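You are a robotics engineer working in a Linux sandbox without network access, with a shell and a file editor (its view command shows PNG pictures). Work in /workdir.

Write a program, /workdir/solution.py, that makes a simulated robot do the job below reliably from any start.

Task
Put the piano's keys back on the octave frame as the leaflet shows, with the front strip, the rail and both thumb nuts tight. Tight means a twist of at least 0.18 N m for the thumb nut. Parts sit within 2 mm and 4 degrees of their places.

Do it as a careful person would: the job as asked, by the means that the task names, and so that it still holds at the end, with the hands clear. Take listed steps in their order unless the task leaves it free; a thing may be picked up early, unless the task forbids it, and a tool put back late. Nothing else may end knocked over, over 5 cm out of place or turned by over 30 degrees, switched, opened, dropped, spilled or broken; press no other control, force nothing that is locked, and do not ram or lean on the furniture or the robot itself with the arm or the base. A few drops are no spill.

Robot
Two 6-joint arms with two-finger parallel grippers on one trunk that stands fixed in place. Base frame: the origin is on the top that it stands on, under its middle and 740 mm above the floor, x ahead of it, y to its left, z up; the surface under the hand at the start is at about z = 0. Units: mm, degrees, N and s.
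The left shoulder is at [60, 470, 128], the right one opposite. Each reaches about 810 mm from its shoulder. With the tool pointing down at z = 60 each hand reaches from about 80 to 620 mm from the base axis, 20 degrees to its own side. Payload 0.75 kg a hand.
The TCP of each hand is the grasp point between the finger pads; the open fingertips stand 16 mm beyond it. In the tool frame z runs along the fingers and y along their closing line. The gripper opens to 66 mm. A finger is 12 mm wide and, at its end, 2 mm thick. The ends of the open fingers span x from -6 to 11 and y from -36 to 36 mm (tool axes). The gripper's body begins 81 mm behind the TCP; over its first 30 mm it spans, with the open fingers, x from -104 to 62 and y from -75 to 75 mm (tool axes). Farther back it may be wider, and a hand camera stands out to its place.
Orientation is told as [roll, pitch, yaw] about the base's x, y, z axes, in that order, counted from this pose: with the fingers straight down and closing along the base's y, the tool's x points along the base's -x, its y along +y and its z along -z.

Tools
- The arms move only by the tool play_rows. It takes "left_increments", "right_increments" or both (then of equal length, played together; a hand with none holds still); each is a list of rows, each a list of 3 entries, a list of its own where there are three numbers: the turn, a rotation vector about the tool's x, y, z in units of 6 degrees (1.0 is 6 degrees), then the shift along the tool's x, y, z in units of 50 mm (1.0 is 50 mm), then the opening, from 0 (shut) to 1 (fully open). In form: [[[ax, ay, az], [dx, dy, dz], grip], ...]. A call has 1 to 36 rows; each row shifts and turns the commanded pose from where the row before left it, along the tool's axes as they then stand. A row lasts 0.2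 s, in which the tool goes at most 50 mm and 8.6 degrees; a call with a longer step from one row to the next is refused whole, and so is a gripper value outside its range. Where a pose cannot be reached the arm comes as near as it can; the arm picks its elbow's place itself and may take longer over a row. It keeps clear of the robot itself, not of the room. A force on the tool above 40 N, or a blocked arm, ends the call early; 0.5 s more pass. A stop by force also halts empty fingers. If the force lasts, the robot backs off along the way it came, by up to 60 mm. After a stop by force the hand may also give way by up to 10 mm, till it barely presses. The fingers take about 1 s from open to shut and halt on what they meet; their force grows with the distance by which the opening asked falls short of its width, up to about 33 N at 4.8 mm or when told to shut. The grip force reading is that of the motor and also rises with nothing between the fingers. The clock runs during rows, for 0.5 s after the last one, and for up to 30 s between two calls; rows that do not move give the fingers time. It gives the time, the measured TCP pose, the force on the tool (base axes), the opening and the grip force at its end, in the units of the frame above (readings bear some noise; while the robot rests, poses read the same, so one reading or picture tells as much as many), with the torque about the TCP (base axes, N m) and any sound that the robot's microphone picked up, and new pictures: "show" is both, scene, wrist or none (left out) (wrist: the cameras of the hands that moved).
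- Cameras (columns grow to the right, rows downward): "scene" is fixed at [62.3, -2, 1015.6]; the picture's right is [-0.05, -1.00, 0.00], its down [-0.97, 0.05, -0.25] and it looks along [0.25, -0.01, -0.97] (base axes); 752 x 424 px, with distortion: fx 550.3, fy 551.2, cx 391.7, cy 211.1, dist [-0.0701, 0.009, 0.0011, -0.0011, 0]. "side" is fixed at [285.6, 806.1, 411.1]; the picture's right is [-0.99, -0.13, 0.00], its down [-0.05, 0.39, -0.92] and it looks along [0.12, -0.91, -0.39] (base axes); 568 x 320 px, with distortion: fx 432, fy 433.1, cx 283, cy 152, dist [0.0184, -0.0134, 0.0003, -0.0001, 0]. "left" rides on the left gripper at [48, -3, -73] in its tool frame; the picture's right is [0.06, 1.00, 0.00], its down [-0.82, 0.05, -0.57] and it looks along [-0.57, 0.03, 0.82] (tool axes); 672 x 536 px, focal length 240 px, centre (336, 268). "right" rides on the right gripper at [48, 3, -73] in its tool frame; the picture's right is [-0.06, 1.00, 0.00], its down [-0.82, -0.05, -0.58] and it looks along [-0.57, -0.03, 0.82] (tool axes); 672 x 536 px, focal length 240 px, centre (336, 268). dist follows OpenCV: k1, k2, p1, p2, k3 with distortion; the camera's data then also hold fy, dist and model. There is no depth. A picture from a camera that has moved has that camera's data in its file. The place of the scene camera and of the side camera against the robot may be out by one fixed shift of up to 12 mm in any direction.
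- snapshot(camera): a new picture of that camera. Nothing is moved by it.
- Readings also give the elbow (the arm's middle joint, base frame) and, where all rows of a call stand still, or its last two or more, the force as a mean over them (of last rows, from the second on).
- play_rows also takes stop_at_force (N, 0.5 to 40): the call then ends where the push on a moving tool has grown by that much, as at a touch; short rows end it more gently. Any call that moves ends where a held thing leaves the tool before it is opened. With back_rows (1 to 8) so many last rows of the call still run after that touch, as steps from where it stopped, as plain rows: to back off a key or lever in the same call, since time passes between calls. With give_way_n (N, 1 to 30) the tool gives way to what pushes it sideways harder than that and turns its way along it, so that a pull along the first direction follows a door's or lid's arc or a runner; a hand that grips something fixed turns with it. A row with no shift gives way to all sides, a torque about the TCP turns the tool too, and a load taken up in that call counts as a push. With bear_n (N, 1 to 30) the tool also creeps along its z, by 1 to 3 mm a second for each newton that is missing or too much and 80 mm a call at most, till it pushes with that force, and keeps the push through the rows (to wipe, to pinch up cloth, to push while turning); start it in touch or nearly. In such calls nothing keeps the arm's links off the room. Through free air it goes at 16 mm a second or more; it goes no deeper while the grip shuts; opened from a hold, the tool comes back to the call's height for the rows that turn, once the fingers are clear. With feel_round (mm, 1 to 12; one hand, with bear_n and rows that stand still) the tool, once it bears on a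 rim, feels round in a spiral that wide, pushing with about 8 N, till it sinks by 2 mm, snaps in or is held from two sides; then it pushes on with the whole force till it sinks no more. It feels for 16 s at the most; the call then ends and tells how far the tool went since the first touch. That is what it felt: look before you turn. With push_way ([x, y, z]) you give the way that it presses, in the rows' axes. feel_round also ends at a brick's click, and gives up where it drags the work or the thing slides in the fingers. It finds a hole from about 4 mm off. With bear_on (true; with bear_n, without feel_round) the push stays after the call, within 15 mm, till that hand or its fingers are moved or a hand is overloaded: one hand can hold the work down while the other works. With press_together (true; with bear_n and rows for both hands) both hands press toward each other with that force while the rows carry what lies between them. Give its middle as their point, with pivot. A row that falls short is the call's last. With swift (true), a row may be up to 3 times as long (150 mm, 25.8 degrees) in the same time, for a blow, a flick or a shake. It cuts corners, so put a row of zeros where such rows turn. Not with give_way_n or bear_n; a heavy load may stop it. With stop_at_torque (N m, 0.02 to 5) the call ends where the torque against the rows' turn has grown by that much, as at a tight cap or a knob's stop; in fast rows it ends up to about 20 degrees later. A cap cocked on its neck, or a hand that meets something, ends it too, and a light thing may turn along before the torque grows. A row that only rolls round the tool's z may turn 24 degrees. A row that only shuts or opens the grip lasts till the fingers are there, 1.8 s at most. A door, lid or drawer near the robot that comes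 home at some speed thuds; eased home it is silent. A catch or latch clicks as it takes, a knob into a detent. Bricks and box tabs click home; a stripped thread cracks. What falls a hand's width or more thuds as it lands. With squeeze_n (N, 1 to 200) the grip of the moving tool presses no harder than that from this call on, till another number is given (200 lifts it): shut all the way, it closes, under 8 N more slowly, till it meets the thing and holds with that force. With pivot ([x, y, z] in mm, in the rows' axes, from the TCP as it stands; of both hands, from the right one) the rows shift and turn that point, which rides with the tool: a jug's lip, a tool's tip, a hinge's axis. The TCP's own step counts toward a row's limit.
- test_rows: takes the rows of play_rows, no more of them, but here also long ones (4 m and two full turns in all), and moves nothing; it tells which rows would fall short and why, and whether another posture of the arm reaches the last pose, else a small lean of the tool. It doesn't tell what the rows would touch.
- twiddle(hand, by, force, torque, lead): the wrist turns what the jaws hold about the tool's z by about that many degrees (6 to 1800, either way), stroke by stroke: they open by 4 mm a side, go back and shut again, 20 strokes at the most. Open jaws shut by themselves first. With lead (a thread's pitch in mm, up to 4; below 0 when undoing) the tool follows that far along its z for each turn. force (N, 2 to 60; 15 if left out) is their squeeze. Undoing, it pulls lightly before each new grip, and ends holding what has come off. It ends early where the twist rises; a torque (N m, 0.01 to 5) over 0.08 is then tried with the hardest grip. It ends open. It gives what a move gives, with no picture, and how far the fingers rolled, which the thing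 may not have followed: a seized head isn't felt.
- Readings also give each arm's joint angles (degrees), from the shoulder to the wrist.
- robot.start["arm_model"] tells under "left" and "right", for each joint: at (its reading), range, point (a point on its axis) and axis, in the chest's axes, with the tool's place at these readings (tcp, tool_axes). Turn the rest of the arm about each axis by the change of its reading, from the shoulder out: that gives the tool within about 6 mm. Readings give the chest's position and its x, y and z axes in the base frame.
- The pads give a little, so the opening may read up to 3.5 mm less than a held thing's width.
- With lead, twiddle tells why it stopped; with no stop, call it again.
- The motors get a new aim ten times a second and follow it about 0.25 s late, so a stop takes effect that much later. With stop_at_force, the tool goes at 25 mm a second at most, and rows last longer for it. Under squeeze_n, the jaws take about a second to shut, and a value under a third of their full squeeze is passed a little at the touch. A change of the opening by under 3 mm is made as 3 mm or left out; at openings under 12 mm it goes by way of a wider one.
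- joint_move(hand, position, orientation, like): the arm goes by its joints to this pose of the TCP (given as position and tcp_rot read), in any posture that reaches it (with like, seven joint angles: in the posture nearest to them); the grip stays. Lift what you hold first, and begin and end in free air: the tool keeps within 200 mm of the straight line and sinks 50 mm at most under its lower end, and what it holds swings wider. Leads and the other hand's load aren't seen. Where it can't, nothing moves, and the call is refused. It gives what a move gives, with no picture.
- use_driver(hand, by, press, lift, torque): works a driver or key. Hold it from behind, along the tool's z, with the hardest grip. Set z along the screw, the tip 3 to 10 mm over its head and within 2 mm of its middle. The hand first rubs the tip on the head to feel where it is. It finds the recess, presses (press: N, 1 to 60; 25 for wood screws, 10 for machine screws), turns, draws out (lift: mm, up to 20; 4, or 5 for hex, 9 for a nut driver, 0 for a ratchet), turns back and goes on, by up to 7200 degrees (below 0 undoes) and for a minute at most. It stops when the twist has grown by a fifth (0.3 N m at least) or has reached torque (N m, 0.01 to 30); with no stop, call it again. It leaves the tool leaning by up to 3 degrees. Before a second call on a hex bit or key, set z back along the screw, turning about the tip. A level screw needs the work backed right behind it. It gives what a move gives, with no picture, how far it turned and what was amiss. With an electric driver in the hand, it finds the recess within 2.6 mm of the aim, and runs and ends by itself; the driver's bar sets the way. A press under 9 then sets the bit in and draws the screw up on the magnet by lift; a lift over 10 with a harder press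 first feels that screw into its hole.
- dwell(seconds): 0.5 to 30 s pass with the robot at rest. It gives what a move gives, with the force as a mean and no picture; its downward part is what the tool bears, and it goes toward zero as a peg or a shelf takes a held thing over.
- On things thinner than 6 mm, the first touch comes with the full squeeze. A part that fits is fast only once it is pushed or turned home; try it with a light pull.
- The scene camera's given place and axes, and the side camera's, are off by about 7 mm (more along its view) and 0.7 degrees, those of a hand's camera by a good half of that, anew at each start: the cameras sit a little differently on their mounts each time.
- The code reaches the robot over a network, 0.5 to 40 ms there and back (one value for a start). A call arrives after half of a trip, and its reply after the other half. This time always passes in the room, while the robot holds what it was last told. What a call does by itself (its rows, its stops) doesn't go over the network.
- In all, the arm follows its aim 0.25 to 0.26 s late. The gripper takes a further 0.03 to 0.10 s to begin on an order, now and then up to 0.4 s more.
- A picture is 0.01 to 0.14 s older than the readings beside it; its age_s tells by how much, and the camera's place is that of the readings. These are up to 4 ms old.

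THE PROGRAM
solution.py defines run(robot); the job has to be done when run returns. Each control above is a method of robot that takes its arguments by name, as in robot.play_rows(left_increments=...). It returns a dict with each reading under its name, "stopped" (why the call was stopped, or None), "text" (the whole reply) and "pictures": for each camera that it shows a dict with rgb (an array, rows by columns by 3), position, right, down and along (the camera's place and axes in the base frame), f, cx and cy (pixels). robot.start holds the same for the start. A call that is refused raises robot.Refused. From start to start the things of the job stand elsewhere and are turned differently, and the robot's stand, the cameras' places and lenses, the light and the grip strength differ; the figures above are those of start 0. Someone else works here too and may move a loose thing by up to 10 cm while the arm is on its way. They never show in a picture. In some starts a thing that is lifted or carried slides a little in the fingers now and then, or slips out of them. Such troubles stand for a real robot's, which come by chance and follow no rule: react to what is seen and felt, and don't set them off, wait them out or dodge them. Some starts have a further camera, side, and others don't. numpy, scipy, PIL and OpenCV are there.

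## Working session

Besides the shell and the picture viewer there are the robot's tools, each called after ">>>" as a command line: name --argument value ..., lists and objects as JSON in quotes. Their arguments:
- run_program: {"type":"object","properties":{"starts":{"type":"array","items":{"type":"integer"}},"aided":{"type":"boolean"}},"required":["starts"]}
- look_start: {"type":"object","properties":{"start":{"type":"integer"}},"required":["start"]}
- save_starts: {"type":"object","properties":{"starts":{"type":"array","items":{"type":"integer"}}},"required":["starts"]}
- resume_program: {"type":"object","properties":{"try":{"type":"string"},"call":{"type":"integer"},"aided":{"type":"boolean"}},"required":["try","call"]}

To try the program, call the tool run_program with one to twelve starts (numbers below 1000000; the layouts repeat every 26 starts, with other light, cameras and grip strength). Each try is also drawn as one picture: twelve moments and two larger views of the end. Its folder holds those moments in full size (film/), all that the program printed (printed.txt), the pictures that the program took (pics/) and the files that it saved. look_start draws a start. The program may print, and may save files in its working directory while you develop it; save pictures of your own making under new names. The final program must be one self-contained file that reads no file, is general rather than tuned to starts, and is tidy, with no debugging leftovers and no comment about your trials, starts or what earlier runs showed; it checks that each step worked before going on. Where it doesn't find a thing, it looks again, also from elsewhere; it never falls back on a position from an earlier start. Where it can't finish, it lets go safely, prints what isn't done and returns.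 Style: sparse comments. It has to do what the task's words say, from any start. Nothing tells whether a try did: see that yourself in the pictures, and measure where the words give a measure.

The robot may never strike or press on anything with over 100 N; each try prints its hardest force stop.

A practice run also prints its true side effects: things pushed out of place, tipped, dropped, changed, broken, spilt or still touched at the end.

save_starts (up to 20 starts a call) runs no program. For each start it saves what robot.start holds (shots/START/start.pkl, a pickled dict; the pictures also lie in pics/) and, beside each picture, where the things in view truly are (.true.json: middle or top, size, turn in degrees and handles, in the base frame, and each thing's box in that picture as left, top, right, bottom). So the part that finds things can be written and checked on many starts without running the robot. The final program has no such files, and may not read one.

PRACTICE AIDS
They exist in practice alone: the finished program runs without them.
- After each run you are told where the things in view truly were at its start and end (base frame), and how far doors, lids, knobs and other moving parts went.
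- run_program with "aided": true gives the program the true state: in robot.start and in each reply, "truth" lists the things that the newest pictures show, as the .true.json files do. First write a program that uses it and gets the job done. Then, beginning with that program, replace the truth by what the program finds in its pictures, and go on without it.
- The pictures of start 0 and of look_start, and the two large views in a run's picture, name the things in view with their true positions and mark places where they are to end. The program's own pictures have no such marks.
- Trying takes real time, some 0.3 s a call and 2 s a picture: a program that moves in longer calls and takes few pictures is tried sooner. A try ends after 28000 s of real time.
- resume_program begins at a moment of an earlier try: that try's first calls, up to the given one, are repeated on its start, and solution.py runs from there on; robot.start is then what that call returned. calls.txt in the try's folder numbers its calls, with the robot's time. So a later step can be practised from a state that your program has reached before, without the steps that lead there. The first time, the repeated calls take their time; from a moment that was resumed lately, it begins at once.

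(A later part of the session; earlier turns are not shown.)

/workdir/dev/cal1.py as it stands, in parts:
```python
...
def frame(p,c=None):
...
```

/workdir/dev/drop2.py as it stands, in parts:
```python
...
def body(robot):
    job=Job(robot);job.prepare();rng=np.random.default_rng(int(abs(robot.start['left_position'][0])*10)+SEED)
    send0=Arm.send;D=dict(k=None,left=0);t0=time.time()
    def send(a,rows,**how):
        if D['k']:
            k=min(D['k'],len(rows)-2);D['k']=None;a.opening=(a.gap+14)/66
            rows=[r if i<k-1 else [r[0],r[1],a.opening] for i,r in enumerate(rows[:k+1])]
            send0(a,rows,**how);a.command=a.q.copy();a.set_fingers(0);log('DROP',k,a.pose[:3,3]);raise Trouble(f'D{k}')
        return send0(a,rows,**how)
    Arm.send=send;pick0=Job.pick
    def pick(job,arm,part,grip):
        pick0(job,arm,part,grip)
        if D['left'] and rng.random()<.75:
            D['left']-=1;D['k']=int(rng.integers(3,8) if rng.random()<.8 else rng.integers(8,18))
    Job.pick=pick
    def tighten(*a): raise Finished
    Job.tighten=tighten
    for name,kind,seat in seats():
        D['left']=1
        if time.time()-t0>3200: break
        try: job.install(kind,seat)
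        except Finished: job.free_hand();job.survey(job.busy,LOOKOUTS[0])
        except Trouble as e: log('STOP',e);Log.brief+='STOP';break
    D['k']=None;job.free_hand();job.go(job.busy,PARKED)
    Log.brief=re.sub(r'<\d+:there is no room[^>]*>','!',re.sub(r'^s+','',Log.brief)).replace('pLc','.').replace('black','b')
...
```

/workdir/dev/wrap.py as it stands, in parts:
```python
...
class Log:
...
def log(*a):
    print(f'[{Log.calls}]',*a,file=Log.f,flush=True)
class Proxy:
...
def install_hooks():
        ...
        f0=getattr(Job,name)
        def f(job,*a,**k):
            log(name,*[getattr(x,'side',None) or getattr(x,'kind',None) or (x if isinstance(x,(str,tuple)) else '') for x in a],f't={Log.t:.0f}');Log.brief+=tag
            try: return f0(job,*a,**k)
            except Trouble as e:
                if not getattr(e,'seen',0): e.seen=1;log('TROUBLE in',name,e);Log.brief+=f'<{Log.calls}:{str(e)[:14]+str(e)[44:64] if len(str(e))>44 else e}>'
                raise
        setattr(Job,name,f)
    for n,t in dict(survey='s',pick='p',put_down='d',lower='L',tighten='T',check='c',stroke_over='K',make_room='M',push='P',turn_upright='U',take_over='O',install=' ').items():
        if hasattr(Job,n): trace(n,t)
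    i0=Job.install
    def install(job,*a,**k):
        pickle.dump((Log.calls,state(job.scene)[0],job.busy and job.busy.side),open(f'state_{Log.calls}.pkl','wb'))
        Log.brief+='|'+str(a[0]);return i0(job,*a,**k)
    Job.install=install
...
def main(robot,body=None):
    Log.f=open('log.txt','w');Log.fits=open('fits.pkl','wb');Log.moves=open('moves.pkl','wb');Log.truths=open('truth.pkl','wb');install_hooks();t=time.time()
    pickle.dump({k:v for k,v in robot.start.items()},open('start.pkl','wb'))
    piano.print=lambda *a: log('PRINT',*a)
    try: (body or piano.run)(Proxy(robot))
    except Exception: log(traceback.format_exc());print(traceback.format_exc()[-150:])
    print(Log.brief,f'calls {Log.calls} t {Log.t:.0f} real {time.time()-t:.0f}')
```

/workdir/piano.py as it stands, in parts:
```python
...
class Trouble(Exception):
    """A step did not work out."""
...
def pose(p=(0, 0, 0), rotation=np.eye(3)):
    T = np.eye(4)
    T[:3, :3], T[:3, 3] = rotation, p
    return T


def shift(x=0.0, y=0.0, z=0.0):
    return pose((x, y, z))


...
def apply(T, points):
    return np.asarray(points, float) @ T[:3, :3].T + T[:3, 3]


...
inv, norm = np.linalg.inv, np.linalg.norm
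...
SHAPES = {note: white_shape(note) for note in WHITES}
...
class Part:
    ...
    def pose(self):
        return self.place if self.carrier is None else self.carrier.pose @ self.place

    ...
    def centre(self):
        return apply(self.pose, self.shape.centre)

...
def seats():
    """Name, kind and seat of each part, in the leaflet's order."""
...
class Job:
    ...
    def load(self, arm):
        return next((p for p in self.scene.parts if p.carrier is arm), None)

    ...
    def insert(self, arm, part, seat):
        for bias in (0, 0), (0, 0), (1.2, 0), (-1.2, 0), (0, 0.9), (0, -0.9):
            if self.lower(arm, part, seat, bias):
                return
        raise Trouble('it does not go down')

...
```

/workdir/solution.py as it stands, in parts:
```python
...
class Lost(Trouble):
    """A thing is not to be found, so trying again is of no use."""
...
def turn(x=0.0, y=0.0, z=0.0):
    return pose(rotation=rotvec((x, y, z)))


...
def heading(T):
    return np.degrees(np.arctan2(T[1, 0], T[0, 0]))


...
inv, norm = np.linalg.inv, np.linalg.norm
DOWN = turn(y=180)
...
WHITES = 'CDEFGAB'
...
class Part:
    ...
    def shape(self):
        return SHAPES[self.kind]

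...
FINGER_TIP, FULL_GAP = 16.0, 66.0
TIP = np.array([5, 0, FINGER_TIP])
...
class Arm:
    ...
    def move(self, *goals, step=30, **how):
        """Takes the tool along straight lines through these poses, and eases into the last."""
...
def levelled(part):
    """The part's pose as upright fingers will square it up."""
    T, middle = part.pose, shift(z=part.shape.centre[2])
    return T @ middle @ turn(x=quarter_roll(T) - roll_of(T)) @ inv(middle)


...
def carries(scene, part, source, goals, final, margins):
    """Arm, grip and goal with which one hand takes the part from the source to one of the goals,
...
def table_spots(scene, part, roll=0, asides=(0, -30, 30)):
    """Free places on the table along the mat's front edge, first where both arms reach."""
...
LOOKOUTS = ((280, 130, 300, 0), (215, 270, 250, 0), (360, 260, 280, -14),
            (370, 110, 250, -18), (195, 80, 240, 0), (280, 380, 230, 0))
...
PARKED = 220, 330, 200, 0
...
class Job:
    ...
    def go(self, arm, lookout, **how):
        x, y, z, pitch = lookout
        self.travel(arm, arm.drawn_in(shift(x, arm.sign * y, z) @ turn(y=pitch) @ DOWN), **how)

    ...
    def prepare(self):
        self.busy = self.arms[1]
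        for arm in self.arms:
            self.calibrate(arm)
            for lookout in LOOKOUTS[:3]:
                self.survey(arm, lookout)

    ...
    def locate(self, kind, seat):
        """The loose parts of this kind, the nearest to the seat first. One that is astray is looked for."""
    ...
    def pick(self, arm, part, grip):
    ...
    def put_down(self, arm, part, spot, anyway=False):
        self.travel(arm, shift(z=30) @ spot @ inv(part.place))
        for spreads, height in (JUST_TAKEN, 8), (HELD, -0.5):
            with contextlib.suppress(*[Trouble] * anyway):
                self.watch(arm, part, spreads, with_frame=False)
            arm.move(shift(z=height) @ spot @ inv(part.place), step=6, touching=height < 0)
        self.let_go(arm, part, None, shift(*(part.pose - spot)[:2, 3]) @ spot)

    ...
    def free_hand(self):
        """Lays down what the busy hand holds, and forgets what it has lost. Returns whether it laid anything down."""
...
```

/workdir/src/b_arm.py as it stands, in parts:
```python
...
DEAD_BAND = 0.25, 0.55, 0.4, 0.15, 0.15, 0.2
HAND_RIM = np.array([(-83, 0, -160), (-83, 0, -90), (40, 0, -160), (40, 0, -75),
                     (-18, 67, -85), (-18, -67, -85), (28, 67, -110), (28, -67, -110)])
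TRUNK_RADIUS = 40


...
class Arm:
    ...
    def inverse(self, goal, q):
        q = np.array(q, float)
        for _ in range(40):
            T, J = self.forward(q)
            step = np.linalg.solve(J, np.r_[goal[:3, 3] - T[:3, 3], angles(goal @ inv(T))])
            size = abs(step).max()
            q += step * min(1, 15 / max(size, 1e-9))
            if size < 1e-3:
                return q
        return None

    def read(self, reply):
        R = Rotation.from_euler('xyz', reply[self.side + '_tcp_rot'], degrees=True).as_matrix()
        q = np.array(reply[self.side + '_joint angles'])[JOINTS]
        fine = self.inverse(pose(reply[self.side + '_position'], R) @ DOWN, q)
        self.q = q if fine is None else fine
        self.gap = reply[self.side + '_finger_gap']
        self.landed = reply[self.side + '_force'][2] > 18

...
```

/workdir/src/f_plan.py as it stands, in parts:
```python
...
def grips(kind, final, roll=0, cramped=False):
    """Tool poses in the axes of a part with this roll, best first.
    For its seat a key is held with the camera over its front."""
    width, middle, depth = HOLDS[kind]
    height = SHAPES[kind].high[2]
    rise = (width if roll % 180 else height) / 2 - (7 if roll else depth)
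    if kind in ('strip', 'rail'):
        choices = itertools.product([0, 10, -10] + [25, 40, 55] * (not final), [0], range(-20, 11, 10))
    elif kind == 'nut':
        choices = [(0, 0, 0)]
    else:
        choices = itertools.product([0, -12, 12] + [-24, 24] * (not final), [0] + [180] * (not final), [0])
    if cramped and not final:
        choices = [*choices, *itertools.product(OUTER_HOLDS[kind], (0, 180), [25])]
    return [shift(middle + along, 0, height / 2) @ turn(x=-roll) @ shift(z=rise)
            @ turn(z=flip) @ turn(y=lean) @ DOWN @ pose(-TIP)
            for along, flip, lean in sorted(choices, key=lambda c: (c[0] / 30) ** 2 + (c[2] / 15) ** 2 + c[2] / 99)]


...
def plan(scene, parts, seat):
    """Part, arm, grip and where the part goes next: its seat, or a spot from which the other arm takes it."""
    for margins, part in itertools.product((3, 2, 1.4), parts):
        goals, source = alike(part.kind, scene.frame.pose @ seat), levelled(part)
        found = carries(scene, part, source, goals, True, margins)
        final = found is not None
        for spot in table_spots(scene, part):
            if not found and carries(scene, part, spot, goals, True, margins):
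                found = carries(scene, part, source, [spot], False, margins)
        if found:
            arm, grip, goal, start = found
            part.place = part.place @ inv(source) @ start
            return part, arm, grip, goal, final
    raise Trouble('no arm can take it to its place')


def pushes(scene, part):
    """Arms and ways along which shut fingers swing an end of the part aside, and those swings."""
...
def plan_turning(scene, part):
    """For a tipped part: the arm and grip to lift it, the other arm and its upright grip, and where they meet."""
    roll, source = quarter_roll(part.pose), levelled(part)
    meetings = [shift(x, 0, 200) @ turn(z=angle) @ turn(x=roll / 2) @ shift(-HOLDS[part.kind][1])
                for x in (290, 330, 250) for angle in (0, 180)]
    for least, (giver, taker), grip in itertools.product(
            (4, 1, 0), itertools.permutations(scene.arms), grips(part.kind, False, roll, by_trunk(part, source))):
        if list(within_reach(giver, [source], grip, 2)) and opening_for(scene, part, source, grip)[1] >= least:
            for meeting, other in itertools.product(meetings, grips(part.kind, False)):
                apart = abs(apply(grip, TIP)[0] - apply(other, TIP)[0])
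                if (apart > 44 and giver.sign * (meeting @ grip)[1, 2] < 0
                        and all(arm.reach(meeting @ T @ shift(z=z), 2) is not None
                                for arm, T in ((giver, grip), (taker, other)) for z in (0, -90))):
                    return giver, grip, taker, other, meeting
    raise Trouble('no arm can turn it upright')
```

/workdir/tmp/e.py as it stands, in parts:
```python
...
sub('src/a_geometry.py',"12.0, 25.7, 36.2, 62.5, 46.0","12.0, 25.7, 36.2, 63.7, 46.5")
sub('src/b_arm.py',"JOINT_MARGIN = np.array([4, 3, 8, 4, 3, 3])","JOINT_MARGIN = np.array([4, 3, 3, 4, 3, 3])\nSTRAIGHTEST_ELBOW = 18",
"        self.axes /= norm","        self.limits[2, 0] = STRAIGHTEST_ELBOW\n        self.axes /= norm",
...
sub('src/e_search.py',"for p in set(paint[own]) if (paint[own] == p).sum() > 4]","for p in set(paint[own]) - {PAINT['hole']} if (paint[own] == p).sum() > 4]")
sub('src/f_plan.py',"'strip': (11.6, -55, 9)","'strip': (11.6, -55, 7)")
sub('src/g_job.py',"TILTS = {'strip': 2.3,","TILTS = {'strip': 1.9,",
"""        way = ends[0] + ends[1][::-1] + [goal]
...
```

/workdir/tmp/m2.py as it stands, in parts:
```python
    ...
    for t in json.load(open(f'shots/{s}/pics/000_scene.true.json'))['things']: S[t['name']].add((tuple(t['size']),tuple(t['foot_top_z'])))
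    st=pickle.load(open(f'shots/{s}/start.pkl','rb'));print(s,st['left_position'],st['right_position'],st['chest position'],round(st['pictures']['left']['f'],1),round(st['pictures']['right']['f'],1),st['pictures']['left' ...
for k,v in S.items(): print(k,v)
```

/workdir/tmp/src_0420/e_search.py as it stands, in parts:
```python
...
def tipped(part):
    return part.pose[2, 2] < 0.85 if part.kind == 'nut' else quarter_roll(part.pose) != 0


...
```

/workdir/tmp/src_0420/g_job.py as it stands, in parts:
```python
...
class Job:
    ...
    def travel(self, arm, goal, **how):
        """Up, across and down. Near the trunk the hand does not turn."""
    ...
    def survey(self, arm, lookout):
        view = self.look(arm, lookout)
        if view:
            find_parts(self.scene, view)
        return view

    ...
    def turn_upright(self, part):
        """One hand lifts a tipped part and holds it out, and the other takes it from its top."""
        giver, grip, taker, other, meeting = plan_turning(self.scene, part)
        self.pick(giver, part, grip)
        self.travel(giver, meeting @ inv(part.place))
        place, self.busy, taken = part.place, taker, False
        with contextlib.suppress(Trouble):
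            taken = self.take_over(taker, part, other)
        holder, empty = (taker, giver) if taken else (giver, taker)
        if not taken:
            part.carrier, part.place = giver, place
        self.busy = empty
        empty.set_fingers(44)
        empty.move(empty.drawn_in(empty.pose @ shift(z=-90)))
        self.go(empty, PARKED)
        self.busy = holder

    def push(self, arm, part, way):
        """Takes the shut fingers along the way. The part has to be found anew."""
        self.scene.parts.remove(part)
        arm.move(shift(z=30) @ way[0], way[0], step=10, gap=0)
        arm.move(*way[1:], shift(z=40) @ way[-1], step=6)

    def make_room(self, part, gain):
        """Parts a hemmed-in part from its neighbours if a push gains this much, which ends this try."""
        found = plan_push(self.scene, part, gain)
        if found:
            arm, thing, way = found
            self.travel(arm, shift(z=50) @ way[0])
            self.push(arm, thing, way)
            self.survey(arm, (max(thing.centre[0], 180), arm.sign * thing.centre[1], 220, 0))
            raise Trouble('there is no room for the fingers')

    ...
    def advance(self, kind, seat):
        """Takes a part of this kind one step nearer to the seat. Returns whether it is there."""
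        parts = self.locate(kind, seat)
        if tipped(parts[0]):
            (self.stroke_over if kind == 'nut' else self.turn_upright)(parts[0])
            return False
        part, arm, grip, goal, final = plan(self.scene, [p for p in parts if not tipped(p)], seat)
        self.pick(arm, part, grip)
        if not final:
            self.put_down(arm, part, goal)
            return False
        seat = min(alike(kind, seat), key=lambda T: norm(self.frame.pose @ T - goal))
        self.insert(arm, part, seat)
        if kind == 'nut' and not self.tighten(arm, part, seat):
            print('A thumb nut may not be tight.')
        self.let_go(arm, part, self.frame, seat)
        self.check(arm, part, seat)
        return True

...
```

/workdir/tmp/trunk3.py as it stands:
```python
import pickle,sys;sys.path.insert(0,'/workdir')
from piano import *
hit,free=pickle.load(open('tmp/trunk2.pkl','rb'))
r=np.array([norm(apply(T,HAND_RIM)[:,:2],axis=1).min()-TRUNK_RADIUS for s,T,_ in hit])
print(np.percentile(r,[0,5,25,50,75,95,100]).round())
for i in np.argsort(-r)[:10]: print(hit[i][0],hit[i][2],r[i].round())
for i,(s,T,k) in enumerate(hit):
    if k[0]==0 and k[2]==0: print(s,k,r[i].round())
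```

```bash
cd /workdir; export OMP_NUM_THREADS=1; cp tmp/src_0420/f_plan.py src/f_plan.py; python - <<'E'
p='src/b_arm.py';s=open(p).read()
a=s.index("HAND_RIM =");b=s.index("TRUNK_RADIUS = 40\n")+len("TRUNK_RADIUS = 40\n")
s=s[:a]+"""# The hand's outline, as far as it has to keep clear of the trunk.
HAND_RIM = np.array([(x, side * y, z) for side in (-1, 1) for x, y, z in (
    (-87, 16, -155), (-20, 70, -95), (27, 72, -165), (45, 10, -130), (28, 25, 16), (3, 66, 16))])
TRUNK_RADIUS = 35
"""+s[b:]
open(p,'w').write(s)
p='src/f_plan.py';s=open(p).read()
s=s.replace("""        choices = [(0, 0, 0)]
""","""        choices = itertools.product([0], [0], [0] + [20] * (not final))
""")
s=s.replace("""    raise Trouble('no arm can take it to its place')
""","""    return None
""").replace("""    raise Trouble('no arm can turn it upright')""","""    return None""")
open(p,'w').write(s)
p='src/g_job.py';s=open(p).read()
s=s.replace("""        giver, grip, taker, other, meeting = plan_turning(self.scene, part)
""","""        giver, grip, taker, other, meeting = plan_turning(self.scene, part) or self.give_up_on(part)
""")
s=s.replace("""        part, arm, grip, goal, final = plan(self.scene, [p for p in parts if not tipped(p)], seat)
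""","""        upright = [p for p in parts if not tipped(p)]
        part, arm, grip, goal, final = plan(self.scene, upright, seat) or self.give_up_on(parts[0])
""")
s=s.replace('''    def make_room(self, part, gain):''','''    def nudge(self, arm, part, way):
        self.travel(arm, shift(z=50) @ way[0])
        self.push(arm, part, way)
        self.survey(arm, (max(part.centre[0], 180), arm.sign * part.centre[1], 220, 0))

    def give_up_on(self, part):
        """Ends this try at a part that no arm can take. One by the trunk is first pushed away from it."""
        ways = sorted(pushes(self.scene, part), key=lambda push: -norm(apply(push[2], part.centre)[:2]))
        if ways and norm(part.centre[:2]) < 150:
            self.nudge(ways[0][0], part, ways[0][1])
        raise Trouble('no arm can take it')

    def make_room(self, part, gain):''')
s=s.replace("""            arm, thing, way = found
            self.travel(arm, shift(z=50) @ way[0])
            self.push(arm, thing, way)
            self.survey(arm, (max(thing.centre[0], 180), arm.sign * thing.centre[1], 220, 0))
""","""            self.nudge(*found)
""")
open(p,'w').write(s)
E
./build.sh; python tmp/trunk3.py | head -12; cat src/d_scene.py | sed -n 1,70p; grep -n "def find_parts" -A48 src/e_search.py
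```

```text
[-27. -13.  -6.  -3.   1.  10.  18.]
right (120, -180, 20, 75) 18.0
right (-80, -120, 20, 40) 16.0
right (120, 0, -20, 65) 15.0
right (-80, -180, -20, 45) 13.0
right (0, 120, -20, 90) 12.0
right (-80, 0, 20, 40) 12.0
right (-40, -150, -20, 75) 11.0
right (40, 150, -20, 75) 11.0
right (-80, 60, -20, 55) 10.0
right (-40, -90, 20, 80) 10.0
left (0, -180, 0, 115) -5.0
# ---------------------------------------------------------------- the model of the scene

# How far a part may be from where it is believed: shifts and turns in its carrier's axes.
LYING = 3, 3, 0.1, 0.05, 0.05, 2
GUESSED = 7, 7, 0.1, 0.05, 0.05, 2
TUMBLED = 5, 5, 2, 2, 2, 3
OFFERED = 7, 7, 7, 4, 4, 4
STANDING = 0.3, 0.3, 0.01, 0.01, 0.01, 0.08
SEATED = 0.3, 0.3, 0.3, 0.2, 0.2, 0.15
HELD = 0.3, 0.2, 0.25, 0.3, 1.5, 0.2
JUST_TAKEN = 2, 0.6, 1.2, 0.7, 2, 0.5
SLID = 6, 1.5, 4, 2, 6, 1.5
JUST_SEATED = 0.7, 0.7, 3, 1.5, 1.5, 0.3
ON_STUD = 0.5, 0.5, 2, 0.3, 0.3, 0.1
NUDGED = 3, 3, 0.01, 0.01, 0.01, 1
ASKEW = 3, 3, 9, 4, 4, 2
GOOD_MATCH, POOR_MATCH = 0.6, 0.44
THIN = 0.4
OFFSET_SPREAD = np.array([1, 1, 1, 3, 3, 3.0])


class Scene:
    def __init__(self, arms):
        self.arms = arms
        self.frame = Part('frame', shift(x=300))
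        self.mat, self.green = None, np.zeros((0, 3))
        self.parts = []
        self.false_finds = []       # where a part was not as it seemed
        self.enough = GOOD_MATCH    # the least match that counts
        # Covariance of both arms' joint offsets and of the whole layout's x, y and heading.
        self.doubt = np.diag(np.r_[OFFSET_SPREAD, OFFSET_SPREAD, 100, 100, 30] ** 2)

    def note(self, *a):
        pass

    def missing(self, kind):
        kinds = WHITES if kind in WHITES else [kind]
        return sum(STOCK[k] for k in kinds) > sum(p.kind in kinds for p in self.parts)

    def on_mat(self, points, margin=0.0):
        if self.mat is None:
            return np.ones(len(points), bool)
        place, half = self.mat
        return (abs(apply(inv(place), points)[:, :2]) < half + margin).all(1)

    def cast(self, view, uv, things):
        """Depth, paint and thing (-1 for the ground) at these pixels."""
        eye, rays = view.T[:3, 3], view.rays(uv)
        fall = np.maximum(-rays[:, 2], 1e-3)
        ground = eye + rays * ((eye[2] - MAT_TOP) / fall)[:, None]
        mat, beyond = self.on_mat(ground), norm(ground - self.frame.centre, axis=1) > 600
        depth = (eye[2] - MAT_TOP * mat + 0.5) / fall
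        paint, owner = np.select([mat, beyond], [PAINT['mat'], PAINT['room']], PAINT['table']), np.full(len(uv), -1)
        for i, thing in enumerate(things):
            d, p = thing.shape.cast(thing.pose, eye, rays)
            nearer = d < depth
            depth[nearer], paint[nearer], owner[nearer] = d[nearer], p[nearer], i
        return depth, paint, owner

    def edges(self, view, things, others=()):
        """Points on the things' edges that the picture should show, and how sharply."""
        poses = [thing.pose for thing in things]
        points = np.vstack([apply(T, t.shape.points) for t, T in zip(things, poses)])
        ways = np.vstack([t.shape.ways @ T[:3, :3].T for t, T in zip(things, poses)])
        owner = np.repeat(np.arange(len(things)), [len(t.shape.lots) for t in things])
        lots = np.concatenate([t.shape.lots for t in things])
        uv, normal, depth, scale, slope = view.outline(points, ways)
        k = np.flatnonzero((depth > 20) & view.shows(uv) & (scale > 0.2) & (lots < scale * 0.3))
        spots = uv[k] + np.array([0.3, -0.3, 1.7, -1.7])[:, None, None] * normal[k]
        met, paint, _ = (a.reshape(4, -1) for a in self.cast(view, spots.reshape(-1, 2), [*things, *others]))
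134:def find_parts(scene, view, radius=340):
135-    """Adds the missing parts that this picture shows."""
136-    for model in ('D', 'black', 'nut', 'rail', 'strip'):
137-        shape = SHAPES[model]
138-        rest = resting(shape)
139-        headings = np.arange(0, {'nut': 1, 'rail': 180, 'strip': 180}.get(model, 360), 4)
140-        if not scene.missing(model):
141-            continue
142-        for T in proposals(view.without(scene.things_for(view)), [(shape, rest)], MAT_TOP, headings, 9, radius):
143-            if not scene.on_mat(T[None, :3, 3] + [80, 0, 0], 110)[0]:
144-                continue
145-            if not scene.on_mat(T[None, :3, 3], 5)[0]:
146-                eye = view.T[:3, 3]
147-                T[:3, 3] += (T[:3, 3] - eye) * MAT_TOP / (eye[2] - MAT_TOP - shape.high[2])
148-                T[2, 3] = 0
149-            part = Part(model, T @ rest)
150-            if confirmed(scene, view, part) and sum(norm(part.centre - p) < 15 for p in scene.false_finds) < 2:
151-                scene.parts.append(part)
152-            if not scene.missing(model):
153-                break
154-    name_keys(scene, view)
155-
156-
157-def spine(part, half):
158-    """Points along the part, to this share of its length from its middle."""
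159-    along = np.linspace(-half, half, 24)[:, None] * (part.shape.high - part.shape.low) * [1, 0, 0]
160-    return apply(part.pose, part.shape.centre + along)
161-
162-
163-def in_sight(view, part):
164-    """Whether most of the part shows, and the ends that tell where it is."""
165-    shown = view.shows(view.project(spine(part, 0.53) + [0, 0, 0.8 * part.shape.centre[2]])[0])
166-    return shown.mean() > 0.7 and shown[[0, -1]].sum() > (part.kind in ('rail', 'strip'))
167-
168-
169-def painted(view, part):
170-    """How well the part's top faces show their paints, where they do so worst."""
171-    middle, shares = np.r_[part.centre[:2], 0], []
172-    for name, inside, heights in top_faces([(part.shape, pose(-middle) @ part.pose)]):
173-        points = level_grid(middle, len(inside) // 2, heights)[cv2.erode(inside, np.ones((3, 3))) > 0]
174-        points = points[view.shows(view.project(points)[0])]
175-        if len(points) < 4:
176-            return 0
177-        along = points @ part.pose[:3, 0]
178-        likeness = view.likeness(points[None, along.argsort()], name)[0]
179-        shares += [piece.mean() for piece in np.array_split(likeness, int(np.ptp(along) / 40) + 1) if len(piece)]
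180-    return min(shares)
181-
182-
```

```bash
cd /workdir; export OMP_NUM_THREADS=1; cat > tmp/planreg.py <<'E'
import sys,glob,pickle,os,copy,importlib.util,time;sys.path.insert(0,'/workdir');sys.path.insert(0,'/workdir/dev')
import numpy as np
import piano
spec=importlib.util.spec_from_file_location('old','/workdir/tmp/final_040.py');old=importlib.util.module_from_spec(spec);spec.loader.exec_module(old)
class R: pass
def restore(M,sc,s):
    for a,d in zip(sc.arms,s['arms']): vars(a).update(copy.deepcopy(d))
    sc.frame.place,sc.mat,sc.doubt=s['frame'].copy(),s['mat'],s['doubt'].copy();ps=[]
    for k,T,c in s['parts']:
        p=M.Part(k,T.copy());p.carrier={None:None,'frame':sc.frame,'left':sc.arms[0],'right':sc.arms[1]}[c];ps.append(p)
    sc.parts=ps[:s['n']]
seen=set()
for d in sorted(glob.glob('runs/03[2-8]_start*'),reverse=True):
    n=int(d.split('start')[1])%26
    st=sorted(glob.glob(d+'/state_*.pkl'),key=lambda f:int(f.split('_')[-1][:-4]))
    if n in seen or len(st)<16 or n%2!=int(sys.argv[1]): continue
    seen.add(n);r=R();r.start=pickle.load(open(d+'/start.pkl','rb'));line=''
    for f,(name,kind,seat) in zip(st,piano.seats()):
        s=pickle.load(open(f,'rb'))[1];res=[]
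        for M in old,piano:
            job=M.Job(r);restore(M,job.scene,s)
            loose=[p for p in job.scene.parts if p.kind==kind and p.carrier is None and not M.tipped(p)]
            goal=M.apply(job.frame.pose@seat,M.SHAPES[kind].centre);loose.sort(key=lambda p:M.norm(p.centre-goal))
            try: o=loose and M.plan(job.scene,loose,seat)
            except M.Trouble: o=None
            res.append(o and (o[1].side,o[2].round(1).tolist(),o[3].round(1).tolist(),o[4]))
        if res[0]!=res[1]: line+=f' DIFF {name}'
        if res[1] and not res[1][3]: line+=f' {kind}@{np.round(M.apply(np.array(res[1][2]),M.SHAPES[kind].centre)[:2]).astype(int).tolist()}'
    print(n,d[5:],line,flush=True)
E
(python tmp/planreg.py 0 > tmp/reg0.txt 2>&1 &) ; timeout 400 python tmp/planreg.py 1 > tmp/reg1.txt 2>&1; sleep 5; cat tmp/reg0.txt tmp/reg1.txt
```

```text
16 036_start588  DIFF key D D@[120, 42] DIFF key F F@[121, 42] DIFF key C# black@[122, 54] DIFF key D# black@[123, 54] DIFF key F# black@[123, 54] nut@[110, 4]
10 036_start582  D@[140, -7] F@[140, -7] black@[138, -19] black@[138, -19] black@[138, -19] black@[138, -19]
8 036_start580  G@[152, 10] A@[152, 10] B@[152, 10] nut@[141, 1]
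4 036_start576  B@[132, 11] black@[134, 23] nut@[128, 2]
2 036_start574  A@[147, 10] B@[147, 10] black@[146, 21] nut@[139, 0]
0 036_start572  G@[144, 9] A@[145, 9] B@[146, 9] nut@[140, -1]
24 036_start570  B@[137, 10] black@[130, -20] nut@[128, 1]
22 036_start568  B@[142, 8] black@[138, -22] nut@[133, -2]
20 035_start566  B@[141, 10] black@[142, 21] nut@[135, 0]
18 035_start564  A@[144, 11] B@[144, 11] black@[146, 22] nut@[142, 2]
14 035_start560  A@[142, 11] B@[141, 11] black@[143, 22] nut@[137, 2]
12 035_start558  D@[146, 10] B@[145, 10] black@[145, 22] nut@[137, 1]
6 033_start526  A@[133, 11] B@[133, 11] black@[134, 23] nut@[126, 3]
17 038_start615  A@[128, 9] B@[128, 9] nut@[122, 0]
13 036_start585  DIFF key D D@[118, 42] DIFF key C# black@[121, 54] DIFF key D# black@[121, 54] nut@[108, 4]
25 036_start571  D@[139, 11] B@[141, 10] black@[140, 22] black@[140, 22] nut@[130, 2]
23 035_start569  A@[151, 10] B@[151, 10] black@[150, -21] nut@[145, 0]
21 035_start567  G@[149, 9] A@[150, 9] B@[151, 9] black@[155, -22] nut@[146, -1]
19 035_start565  D@[127, -8] F@[129, -8] black@[130, -20] black@[130, -20] black@[130, -20] black@[130, -20] nut@[128, 2]
15 035_start561  D@[147, -10] B@[146, 9] black@[148, 21] black@[148, 21] nut@[141, 0]
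11 033_start531  A@[127, 9] B@[127, 9] nut@[122, 0]
9 033_start529  A@[146, 10] B@[146, 10] black@[146, 22] nut@[136, 1]
7 033_start527  D@[129, 11] black@[131, 23] black@[131, 23] nut@[125, 2]
5 033_start525  B@[137, 11] black@[140, 23] nut@[134, 2]
3 033_start523  D@[153, 10] B@[153, 10] black@[152, 21] black@[152, 21] nut@[146, 0]
1 033_start521  G@[144, 11] A@[144, 11] B@[144, 11] nut@[139, 2]
```

```bash
cd /workdir; cat > dev/trunk2.py <<'E'
import sys,os;sys.path.insert(0,'/workdir/dev')
from wrap import *
def body(robot):
    job=Job(robot);job.prepare();S=seats();rng=np.random.default_rng(int(abs(robot.start['left_position'][0]*100+robot.start['right_position'][1]*7)))
    natural=abs(job.frame.pose[0,3]-311)<4 and abs(job.frame.pose[1,3]-25)<4
    if natural:
        for name,kind,seat in S[:2]: job.install(kind,seat)
    def plant(kind):
        part=next(p for p in job.scene.parts if p.kind==kind and p.carrier is None)
        for spot in table_spots(job.scene,part,0,(rng.uniform(-25,25),0,30,-30)):
            spot=shift(x=124-apply(spot,part.shape.centre)[0])@spot
            f=carries(job.scene,part,levelled(part),[spot],False,2)
            if f: break
        arm,grip,goal,start=f;part.place=part.place@inv(levelled(part))@start
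        job.pick(arm,part,grip);job.put_down(arm,part,goal)
        x,y,_=part.centre;half={'nut':14,'rail':14}.get(kind,6.5)+5
        target=rng.uniform(48,62) if kind=='nut' else rng.uniform(62,85)
        y+=-10*np.sin(np.radians(heading(part.pose)))*(kind in WHITES)
        P=lambda x,z,lean=0: shift(x,y,z)@turn(y=lean)@DOWN@pose(-TIP)
        job.travel(arm,P(x+half+5,50),gap=0);arm.move(P(x+half+5,25),P(x+half+5,7),step=8)
        with contextlib.suppress(Trouble): arm.move(P(target+half,7,10),step=6)
        arm.move(P(target+half+8,40,10));job.go(arm,LOOKOUTS[0],gap=FULL_GAP)
        log('PLANTED',kind,target,y);Log.brief+=f'[{kind}@{target:.0f},{y:.0f}]'
    for i in ((6,9) if natural else (3,7))+(12,14):
        name,kind,seat=S[i]
        try:
            plant(kind)
            if kind=='nut':
                def stop(*a): raise Lost('picked')
                job.insert=stop
                for p in list(job.scene.parts):
                    if p.kind=='nut' and p.centre[0]>160: p.kind='nutx'
            job.install(kind,seat)
        except Trouble as e: log('FAILED',e);Log.brief+=f'!!{e}'
    job.free_hand();job.go(job.busy,PARKED)
def run(robot): main(robot,body)
E
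python - <<'E'
s=open('/workdir/dev/trunk2.py').read()
s=s.replace("""                for p in list(job.scene.parts):
                    if p.kind=='nut' and p.centre[0]>160: p.kind='nutx'
""","""                l0=job.locate
                job.locate=lambda *a: [min(l0(*a),key=lambda p: norm(p.centre[:2]))]
""").replace("""            plant(kind)
""","""            plant(kind)
            if kind=='black':
                job.locate=lambda *a: [min(Job.locate(job,*a),key=lambda p: norm(p.centre[:2]))]
            else: vars(job).pop('locate',None)
""")
open('/workdir/dev/trunk2.py','w').write(s)
s=open('/workdir/dev/wrap.py').read()
s=s.replace("make_room='M',","make_room='M',give_up_on='G',")
open('/workdir/dev/wrap.py','w').write(s)
E
python -c "import ast;ast.parse(open('dev/trunk2.py').read())"; cp dev/trunk2.py solution.py
```

```text
(no output)
```

>>> run_program --starts '[705,2101,2088,2095]'

```text
start 705: the program ran to its end; ended at 1564 s after 297 calls; force stops 0; side effects: none; picture: runs/042_start705/film.png
truly, at the start (base frame, mm): octave frame middle [311.0, 25.0, 48.0], turned -91.0 degrees; red-dot key middle [334.0, 340.0, 22.0], turned -91.0 degrees; black piano key middle [326.0, -233.0, 28.0], turned -91.0 degrees; orange-dot key middle [326.0, -135.0, 22.0], turned -91.0 degrees; black piano key middle [325.0, -275.0, 28.0], turned -91.0 degrees; yellow-dot key middle [332.0, 240.0, 22.0], turned -91.0 degrees; green-dot key middle [325.0, -185.0, 22.0], turned -91.0 degrees; black piano key middle [324.0, -317.0, 28.0], turned -91.0 degrees; blue-dot key middle [335.0, 390.0, 22.0], turned -91.0 degrees; black piano key middle [445.0, -221.0, 28.0], turned -1.0 degrees; purple-dot key middle [332.0,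 190.0, 22.0], turned -91.0 degrees; black piano key middle [487.0, -222.0, 28.0], turned -1.0 degrees; pink-dot key middle [333.0, 290.0, 22.0], turned -91.0 degrees; front strip middle [483.0, 287.0, 25.0], turned -91.0 degrees; key rail middle [479.0, 22.0, 19.0], turned -91.0 degrees; thumb nut middle [198.0, 339.0, 21.0], turned -131.0 degrees
truly, at the end (base frame, mm): octave frame middle [311.0, 25.0, 48.0], turned -91.0 degrees; red-dot key middle [320.0, 95.0, 46.0], turned -91.0 degrees; black piano key middle [326.0, -233.0, 28.0], turned -91.0 degrees; orange-dot key middle [319.0, 72.0, 46.0], turned -91.0 degrees; black piano key middle [325.0, -275.0, 28.0], turned -91.0 degrees; yellow-dot key middle [332.0, 240.0, 22.0], turned -91.0 degrees; green-dot key middle [325.0, -185.0, 22.0], turned -91.0 degrees; black piano key middle [324.0, -317.0, 28.0], turned -91.0 degrees; blue-dot key middle [335.0, 390.0, 22.0], turned -91.0 degrees; black piano key middle [445.0, -221.0, 28.0], turned -1.0 degrees; purple-dot key middle [332.0, 190.0, 22.0], turned -91.0 degrees; black piano key middle [487.0, -222.0, 28.0], turned -1.0 degrees; pink-dot key middle [73.0, 68.0, 10.0], turned 27.0 degrees; front strip middle [483.0, 287.0, 25.0], turned -91.0 degrees; key rail middle [479.0, 22.0, 19.0], turned -91.0 degrees; thumb nut middle [198.0, 339.0, 21.0], turned -131.0 degrees

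    ~~~~~^^^^^^
  File "solution.py", line 9, in plant
    part=next(p for p in job.scene.parts if p.kind==kind and p.carrier is None)
StopIteration

ssssss|C pLc|D pdpLcpd[B@79,-5]|B p<110:it is not where it was>sGPs<119:no arm can take it>GPs<127:no arm can take it>GPs<134:no arm can take it>sEsssssEssssssssEsEsssssEssEssEssEssssEsssssss<297:it is nowhere to be seen>!!it is nowhere to be seen calls 297 t 1564 real 2713

start 2101: the program ran to its end; ended at 588 s after 206 calls; force stops 0; side effects: none; picture: runs/042_start2101/film.png
truly, at the start (base frame, mm): octave frame middle [310.0, -21.0, 48.0], turned -88.0 degrees; red-dot key middle [318.0, 294.0, 22.0], turned -88.0 degrees; black piano key middle [338.0, -279.0, 28.0], turned -88.0 degrees; orange-dot key middle [334.0, -181.0, 22.0], turned -88.0 degrees; black piano key middle [340.0, -321.0, 28.0], turned -88.0 degrees; yellow-dot key middle [321.0, 194.0, 22.0], turned -88.0 degrees; green-dot key middle [336.0, -231.0, 22.0], turned -88.0 degrees; black piano key middle [341.0, -363.0, 28.0], turned -88.0 degrees; blue-dot key middle [316.0, 344.0, 22.0], turned -88.0 degrees; black piano key middle [457.0, -261.0, 28.0], turned 2.0 degrees; purple-dot key middle [323.0, 144.0, 22.0], turned -88.0 degrees; black piano key middle [499.0, -259.0, 28.0], turned 2.0 degrees; pink-dot key middle [319.0, 244.0, 22.0], turned -88.0 degrees; front strip middle [469.0, 249.0, 25.0], turned -88.0 degrees; key rail middle [478.0, -16.0, 19.0], turned -88.0 degrees; thumb nut middle [193.0, 275.0, 21.0], turned -88.0 degrees
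truly, at the end (base frame, mm): octave frame middle [310.0, -21.0, 48.0], turned -88.0 degrees; red-dot key middle [318.0, 294.0, 22.0], turned -88.0 degrees; black piano key middle [338.0, -279.0, 28.0], turned -88.0 degrees; orange-dot key middle [334.0, -181.0, 22.0], turned -88.0 degrees; black piano key middle [340.0, -321.0, 28.0], turned -88.0 degrees; yellow-dot key middle [321.0, 194.0, 22.0], turned -88.0 degrees; green-dot key middle [287.0, -126.0, 45.0], turned -51.0 degrees; black piano key middle [341.0, -363.0, 28.0], turned -88.0 degrees; blue-dot key middle [316.0, 344.0, 22.0], turned -88.0 degrees; black piano key middle [457.0, -261.0, 28.0], turned 2.0 degrees; purple-dot key middle [323.0, 144.0, 22.0], turned -88.0 degrees; black piano key middle [499.0, -259.0, 28.0], turned 2.0 degrees; pink-dot key middle [319.0, 244.0, 22.0], turned -88.0 degrees; front strip middle [207.0, -25.0, 39.0], turned -88.0 degrees; key rail middle [478.0, -16.0, 19.0], turned -88.0 degrees; thumb nut middle [193.0, 275.0, 21.0], turned -88.0 degrees
sssssspd<26:the right arm ght hand): the held >!!the right arm stopped: stopped in row 14 (right hand): the held thing left the tool; the commanded pose is now the measured onep<28:it is not where it was>!!it is not where it waspd[strip@84,-69]|strip p<51:it is not where it was>dsssEsssssssssssEsssspLcpd[nut@57,19]|nut p<175:it is not where it was>pdp<198:picked>!!pickedd calls 206 t 588 real 971

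start 2088: the program ran to its end; ended at 1437 s after 325 calls; force stops 0; side effects: none; picture: runs/042_start2088/film.png
truly, at the start (base frame, mm): octave frame middle [300.0, -32.0, 48.0], turned -92.0 degrees; red-dot key middle [342.0, 278.0, 22.0], turned -87.0 degrees; black piano key middle [310.0, -291.0, 28.0], turned -92.0 degrees; orange-dot key middle [312.0, -193.0, 22.0], turned -92.0 degrees; black piano key middle [308.0, -333.0, 28.0], turned -92.0 degrees; yellow-dot key middle [326.0, 182.0, 22.0], turned -92.0 degrees; green-dot key middle [311.0, -243.0, 22.0], turned -92.0 degrees; black piano key middle [307.0, -375.0, 28.0], turned -92.0 degrees; blue-dot key middle [331.0, 332.0, 22.0], turned -92.0 degrees; black piano key middle [429.0, -281.0, 28.0], turned -2.0 degrees; purple-dot key middle [324.0, 132.0, 22.0], turned -92.0 degrees; black piano key middle [471.0, -282.0, 28.0], turned -2.0 degrees; pink-dot key middle [328.0, 232.0, 22.0], turned -92.0 degrees; front strip middle [478.0, 227.0, 25.0], turned -92.0 degrees; key rail middle [468.0, -38.0, 19.0], turned -92.0 degrees; thumb nut middle [204.0, 272.0, 21.0], turned -92.0 degrees
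truly, at the end (base frame, mm): octave frame middle [300.0, -32.0, 48.0], turned -92.0 degrees; red-dot key middle [342.0, 278.0, 22.0], turned -87.0 degrees; black piano key middle [336.0, 28.0, 52.0], turned -92.0 degrees; orange-dot key middle [312.0, -193.0, 22.0], turned -92.0 degrees; black piano key middle [308.0, -333.0, 28.0], turned -92.0 degrees; yellow-dot key middle [326.0, 182.0, 22.0], turned -92.0 degrees; green-dot key middle [58.0, 47.0, 10.0], turned 18.0 degrees; black piano key middle [61.0, 83.0, 16.0], turned 15.0 degrees; blue-dot key middle [331.0, 332.0, 22.0], turned -92.0 degrees; black piano key middle [429.0, -281.0, 28.0], turned -2.0 degrees; purple-dot key middle [324.0, 132.0, 22.0], turned -92.0 degrees; black piano key middle [471.0, -282.0, 28.0], turned -2.0 degrees; pink-dot key middle [328.0, 232.0, 22.0], turned -92.0 degrees; front strip middle [83.0, 54.0, 13.0], turned 105.0 degrees; key rail middle [468.0, -38.0, 19.0], turned -92.0 degrees; thumb nut middle [204.0, 272.0, 21.0], turned -92.0 degrees

    ~~~~~^^^^^^
  File "solution.py", line 9, in plant
    part=next(p for p in job.scene.parts if p.kind==kind and p.carrier is None)
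StopIteration

sssssspd[F@69,1]|F p<39:it is not where it was>sGPs<49:no arm can take it>sEGPs<64:no arm can take it>ssEUG<74:no arm can take it>UG<74:no arm can take it>UG<74:no arm can take it>UG<74:no arm can take it>UG<74:no arm can take it>UG<74:no arm can take it>UG<74:no arm can take it>UG<74:no arm can take it>UG<74:no arm can take it>UG<74:no arm can take it>UG<74:no arm can take it>UG<74:no arm can take it>UG<74:no arm can take it><74:no arm can take it>!!no arm can take itpd[black@81,39]|black p<97:it is not where it was>sGPs<106:no arm can take it>sEGPs<121:no arm can take it>ssssspLcpd[strip@81,59]|strip p<191:it is not where it was>ssEssssssssEssssssssssssssssEssssssssssEs<325:it is nowhere to be seen>!!it is nowhere to be seen calls 325 t 1437 real 2409

start 2095: the program ran to its end; ended at 1036 s after 275 calls; force stops 0; side effects: none; picture: runs/042_start2095/film.png
truly, at the start (base frame, mm): octave frame middle [300.0, 20.0, 48.0], turned -89.0 degrees; red-dot key middle [312.0, 336.0, 22.0], turned -89.0 degrees; black piano key middle [324.0, -237.0, 28.0], turned -89.0 degrees; orange-dot key middle [321.0, -139.0, 22.0], turned -89.0 degrees; black piano key middle [324.0, -279.0, 28.0], turned -89.0 degrees; yellow-dot key middle [314.0, 236.0, 22.0], turned -89.0 degrees; green-dot key middle [322.0, -189.0, 22.0], turned -89.0 degrees; black piano key middle [325.0, -321.0, 28.0], turned -89.0 degrees; blue-dot key middle [311.0, 386.0, 22.0], turned -89.0 degrees; black piano key middle [442.0, -221.0, 28.0], turned 1.0 degrees; purple-dot key middle [315.0, 186.0, 22.0], turned -89.0 degrees; black piano key middle [484.0, -220.0, 28.0], turned 1.0 degrees; pink-dot key middle [313.0, 286.0, 22.0], turned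 -89.0 degrees; front strip middle [463.0, 288.0, 25.0], turned -89.0 degrees; key rail middle [468.0, 24.0, 19.0], turned -89.0 degrees; thumb nut middle [177.0, 324.0, 21.0], turned 68.0 degrees
truly, at the end (base frame, mm): octave frame middle [300.0, 20.0, 48.0], turned -89.0 degrees; red-dot key middle [312.0, 336.0, 22.0], turned -89.0 degrees; black piano key middle [324.0, -237.0, 28.0], turned -89.0 degrees; orange-dot key middle [321.0, -139.0, 22.0], turned -89.0 degrees; black piano key middle [324.0, -279.0, 28.0], turned -89.0 degrees; yellow-dot key middle [314.0, 236.0, 22.0], turned -89.0 degrees; green-dot key middle [93.0, 47.0, 10.0], turned -30.0 degrees; black piano key middle [325.0, -321.0, 28.0], turned -89.0 degrees; blue-dot key middle [311.0, 386.0, 22.0], turned -89.0 degrees; black piano key middle [333.0, 82.0, 52.0], turned -89.0 degrees; purple-dot key middle [315.0, 186.0, 22.0], turned -89.0 degrees; black piano key middle [484.0, -220.0, 28.0], turned 1.0 degrees; pink-dot key middle [313.0, 286.0, 22.0], turned -89.0 degrees; front strip middle [461.0, 294.0, 25.0], turned -90.0 degrees; key rail middle [468.0, 24.0, 19.0], turned -89.0 degrees; thumb nut middle [177.0, 324.0, 21.0], turned 68.0 degrees
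sssssspd[F@69,17]|F p<39:it is not where it was>sGPs<49:no arm can take it>GPs<56:no arm can take it>ssssssEssssssEssEssp<120:the left arm c]>sssssp<134:the left arm c]>sp<136:the left arm c]>p<136:the left arm c]>p<136:the left arm c]>p<136:the left arm c]>p<136:the left arm c]>p<136:the left arm c]>p<136:the left arm c]>p<136:the left arm c]>p<136:the left arm c]>p<136:the left arm c]>p<136:the left arm c]><136:the left arm c]>!!the left arm cannot reach [200.0  89.0 116.0]pd[black@81,15]|black p<158:it is not where it was>sEpdpLcpd<229:the left arm s hand): the held thi>!!the left arm stopped: stopped in row 4 (left hand): the held thing left the tool; the commanded pose is now the measured onepd[nut@49,-22]|nut dsp<260:it is not where it was>p<267:picked>!!pickedd calls 275 t 1036 real 1751
```

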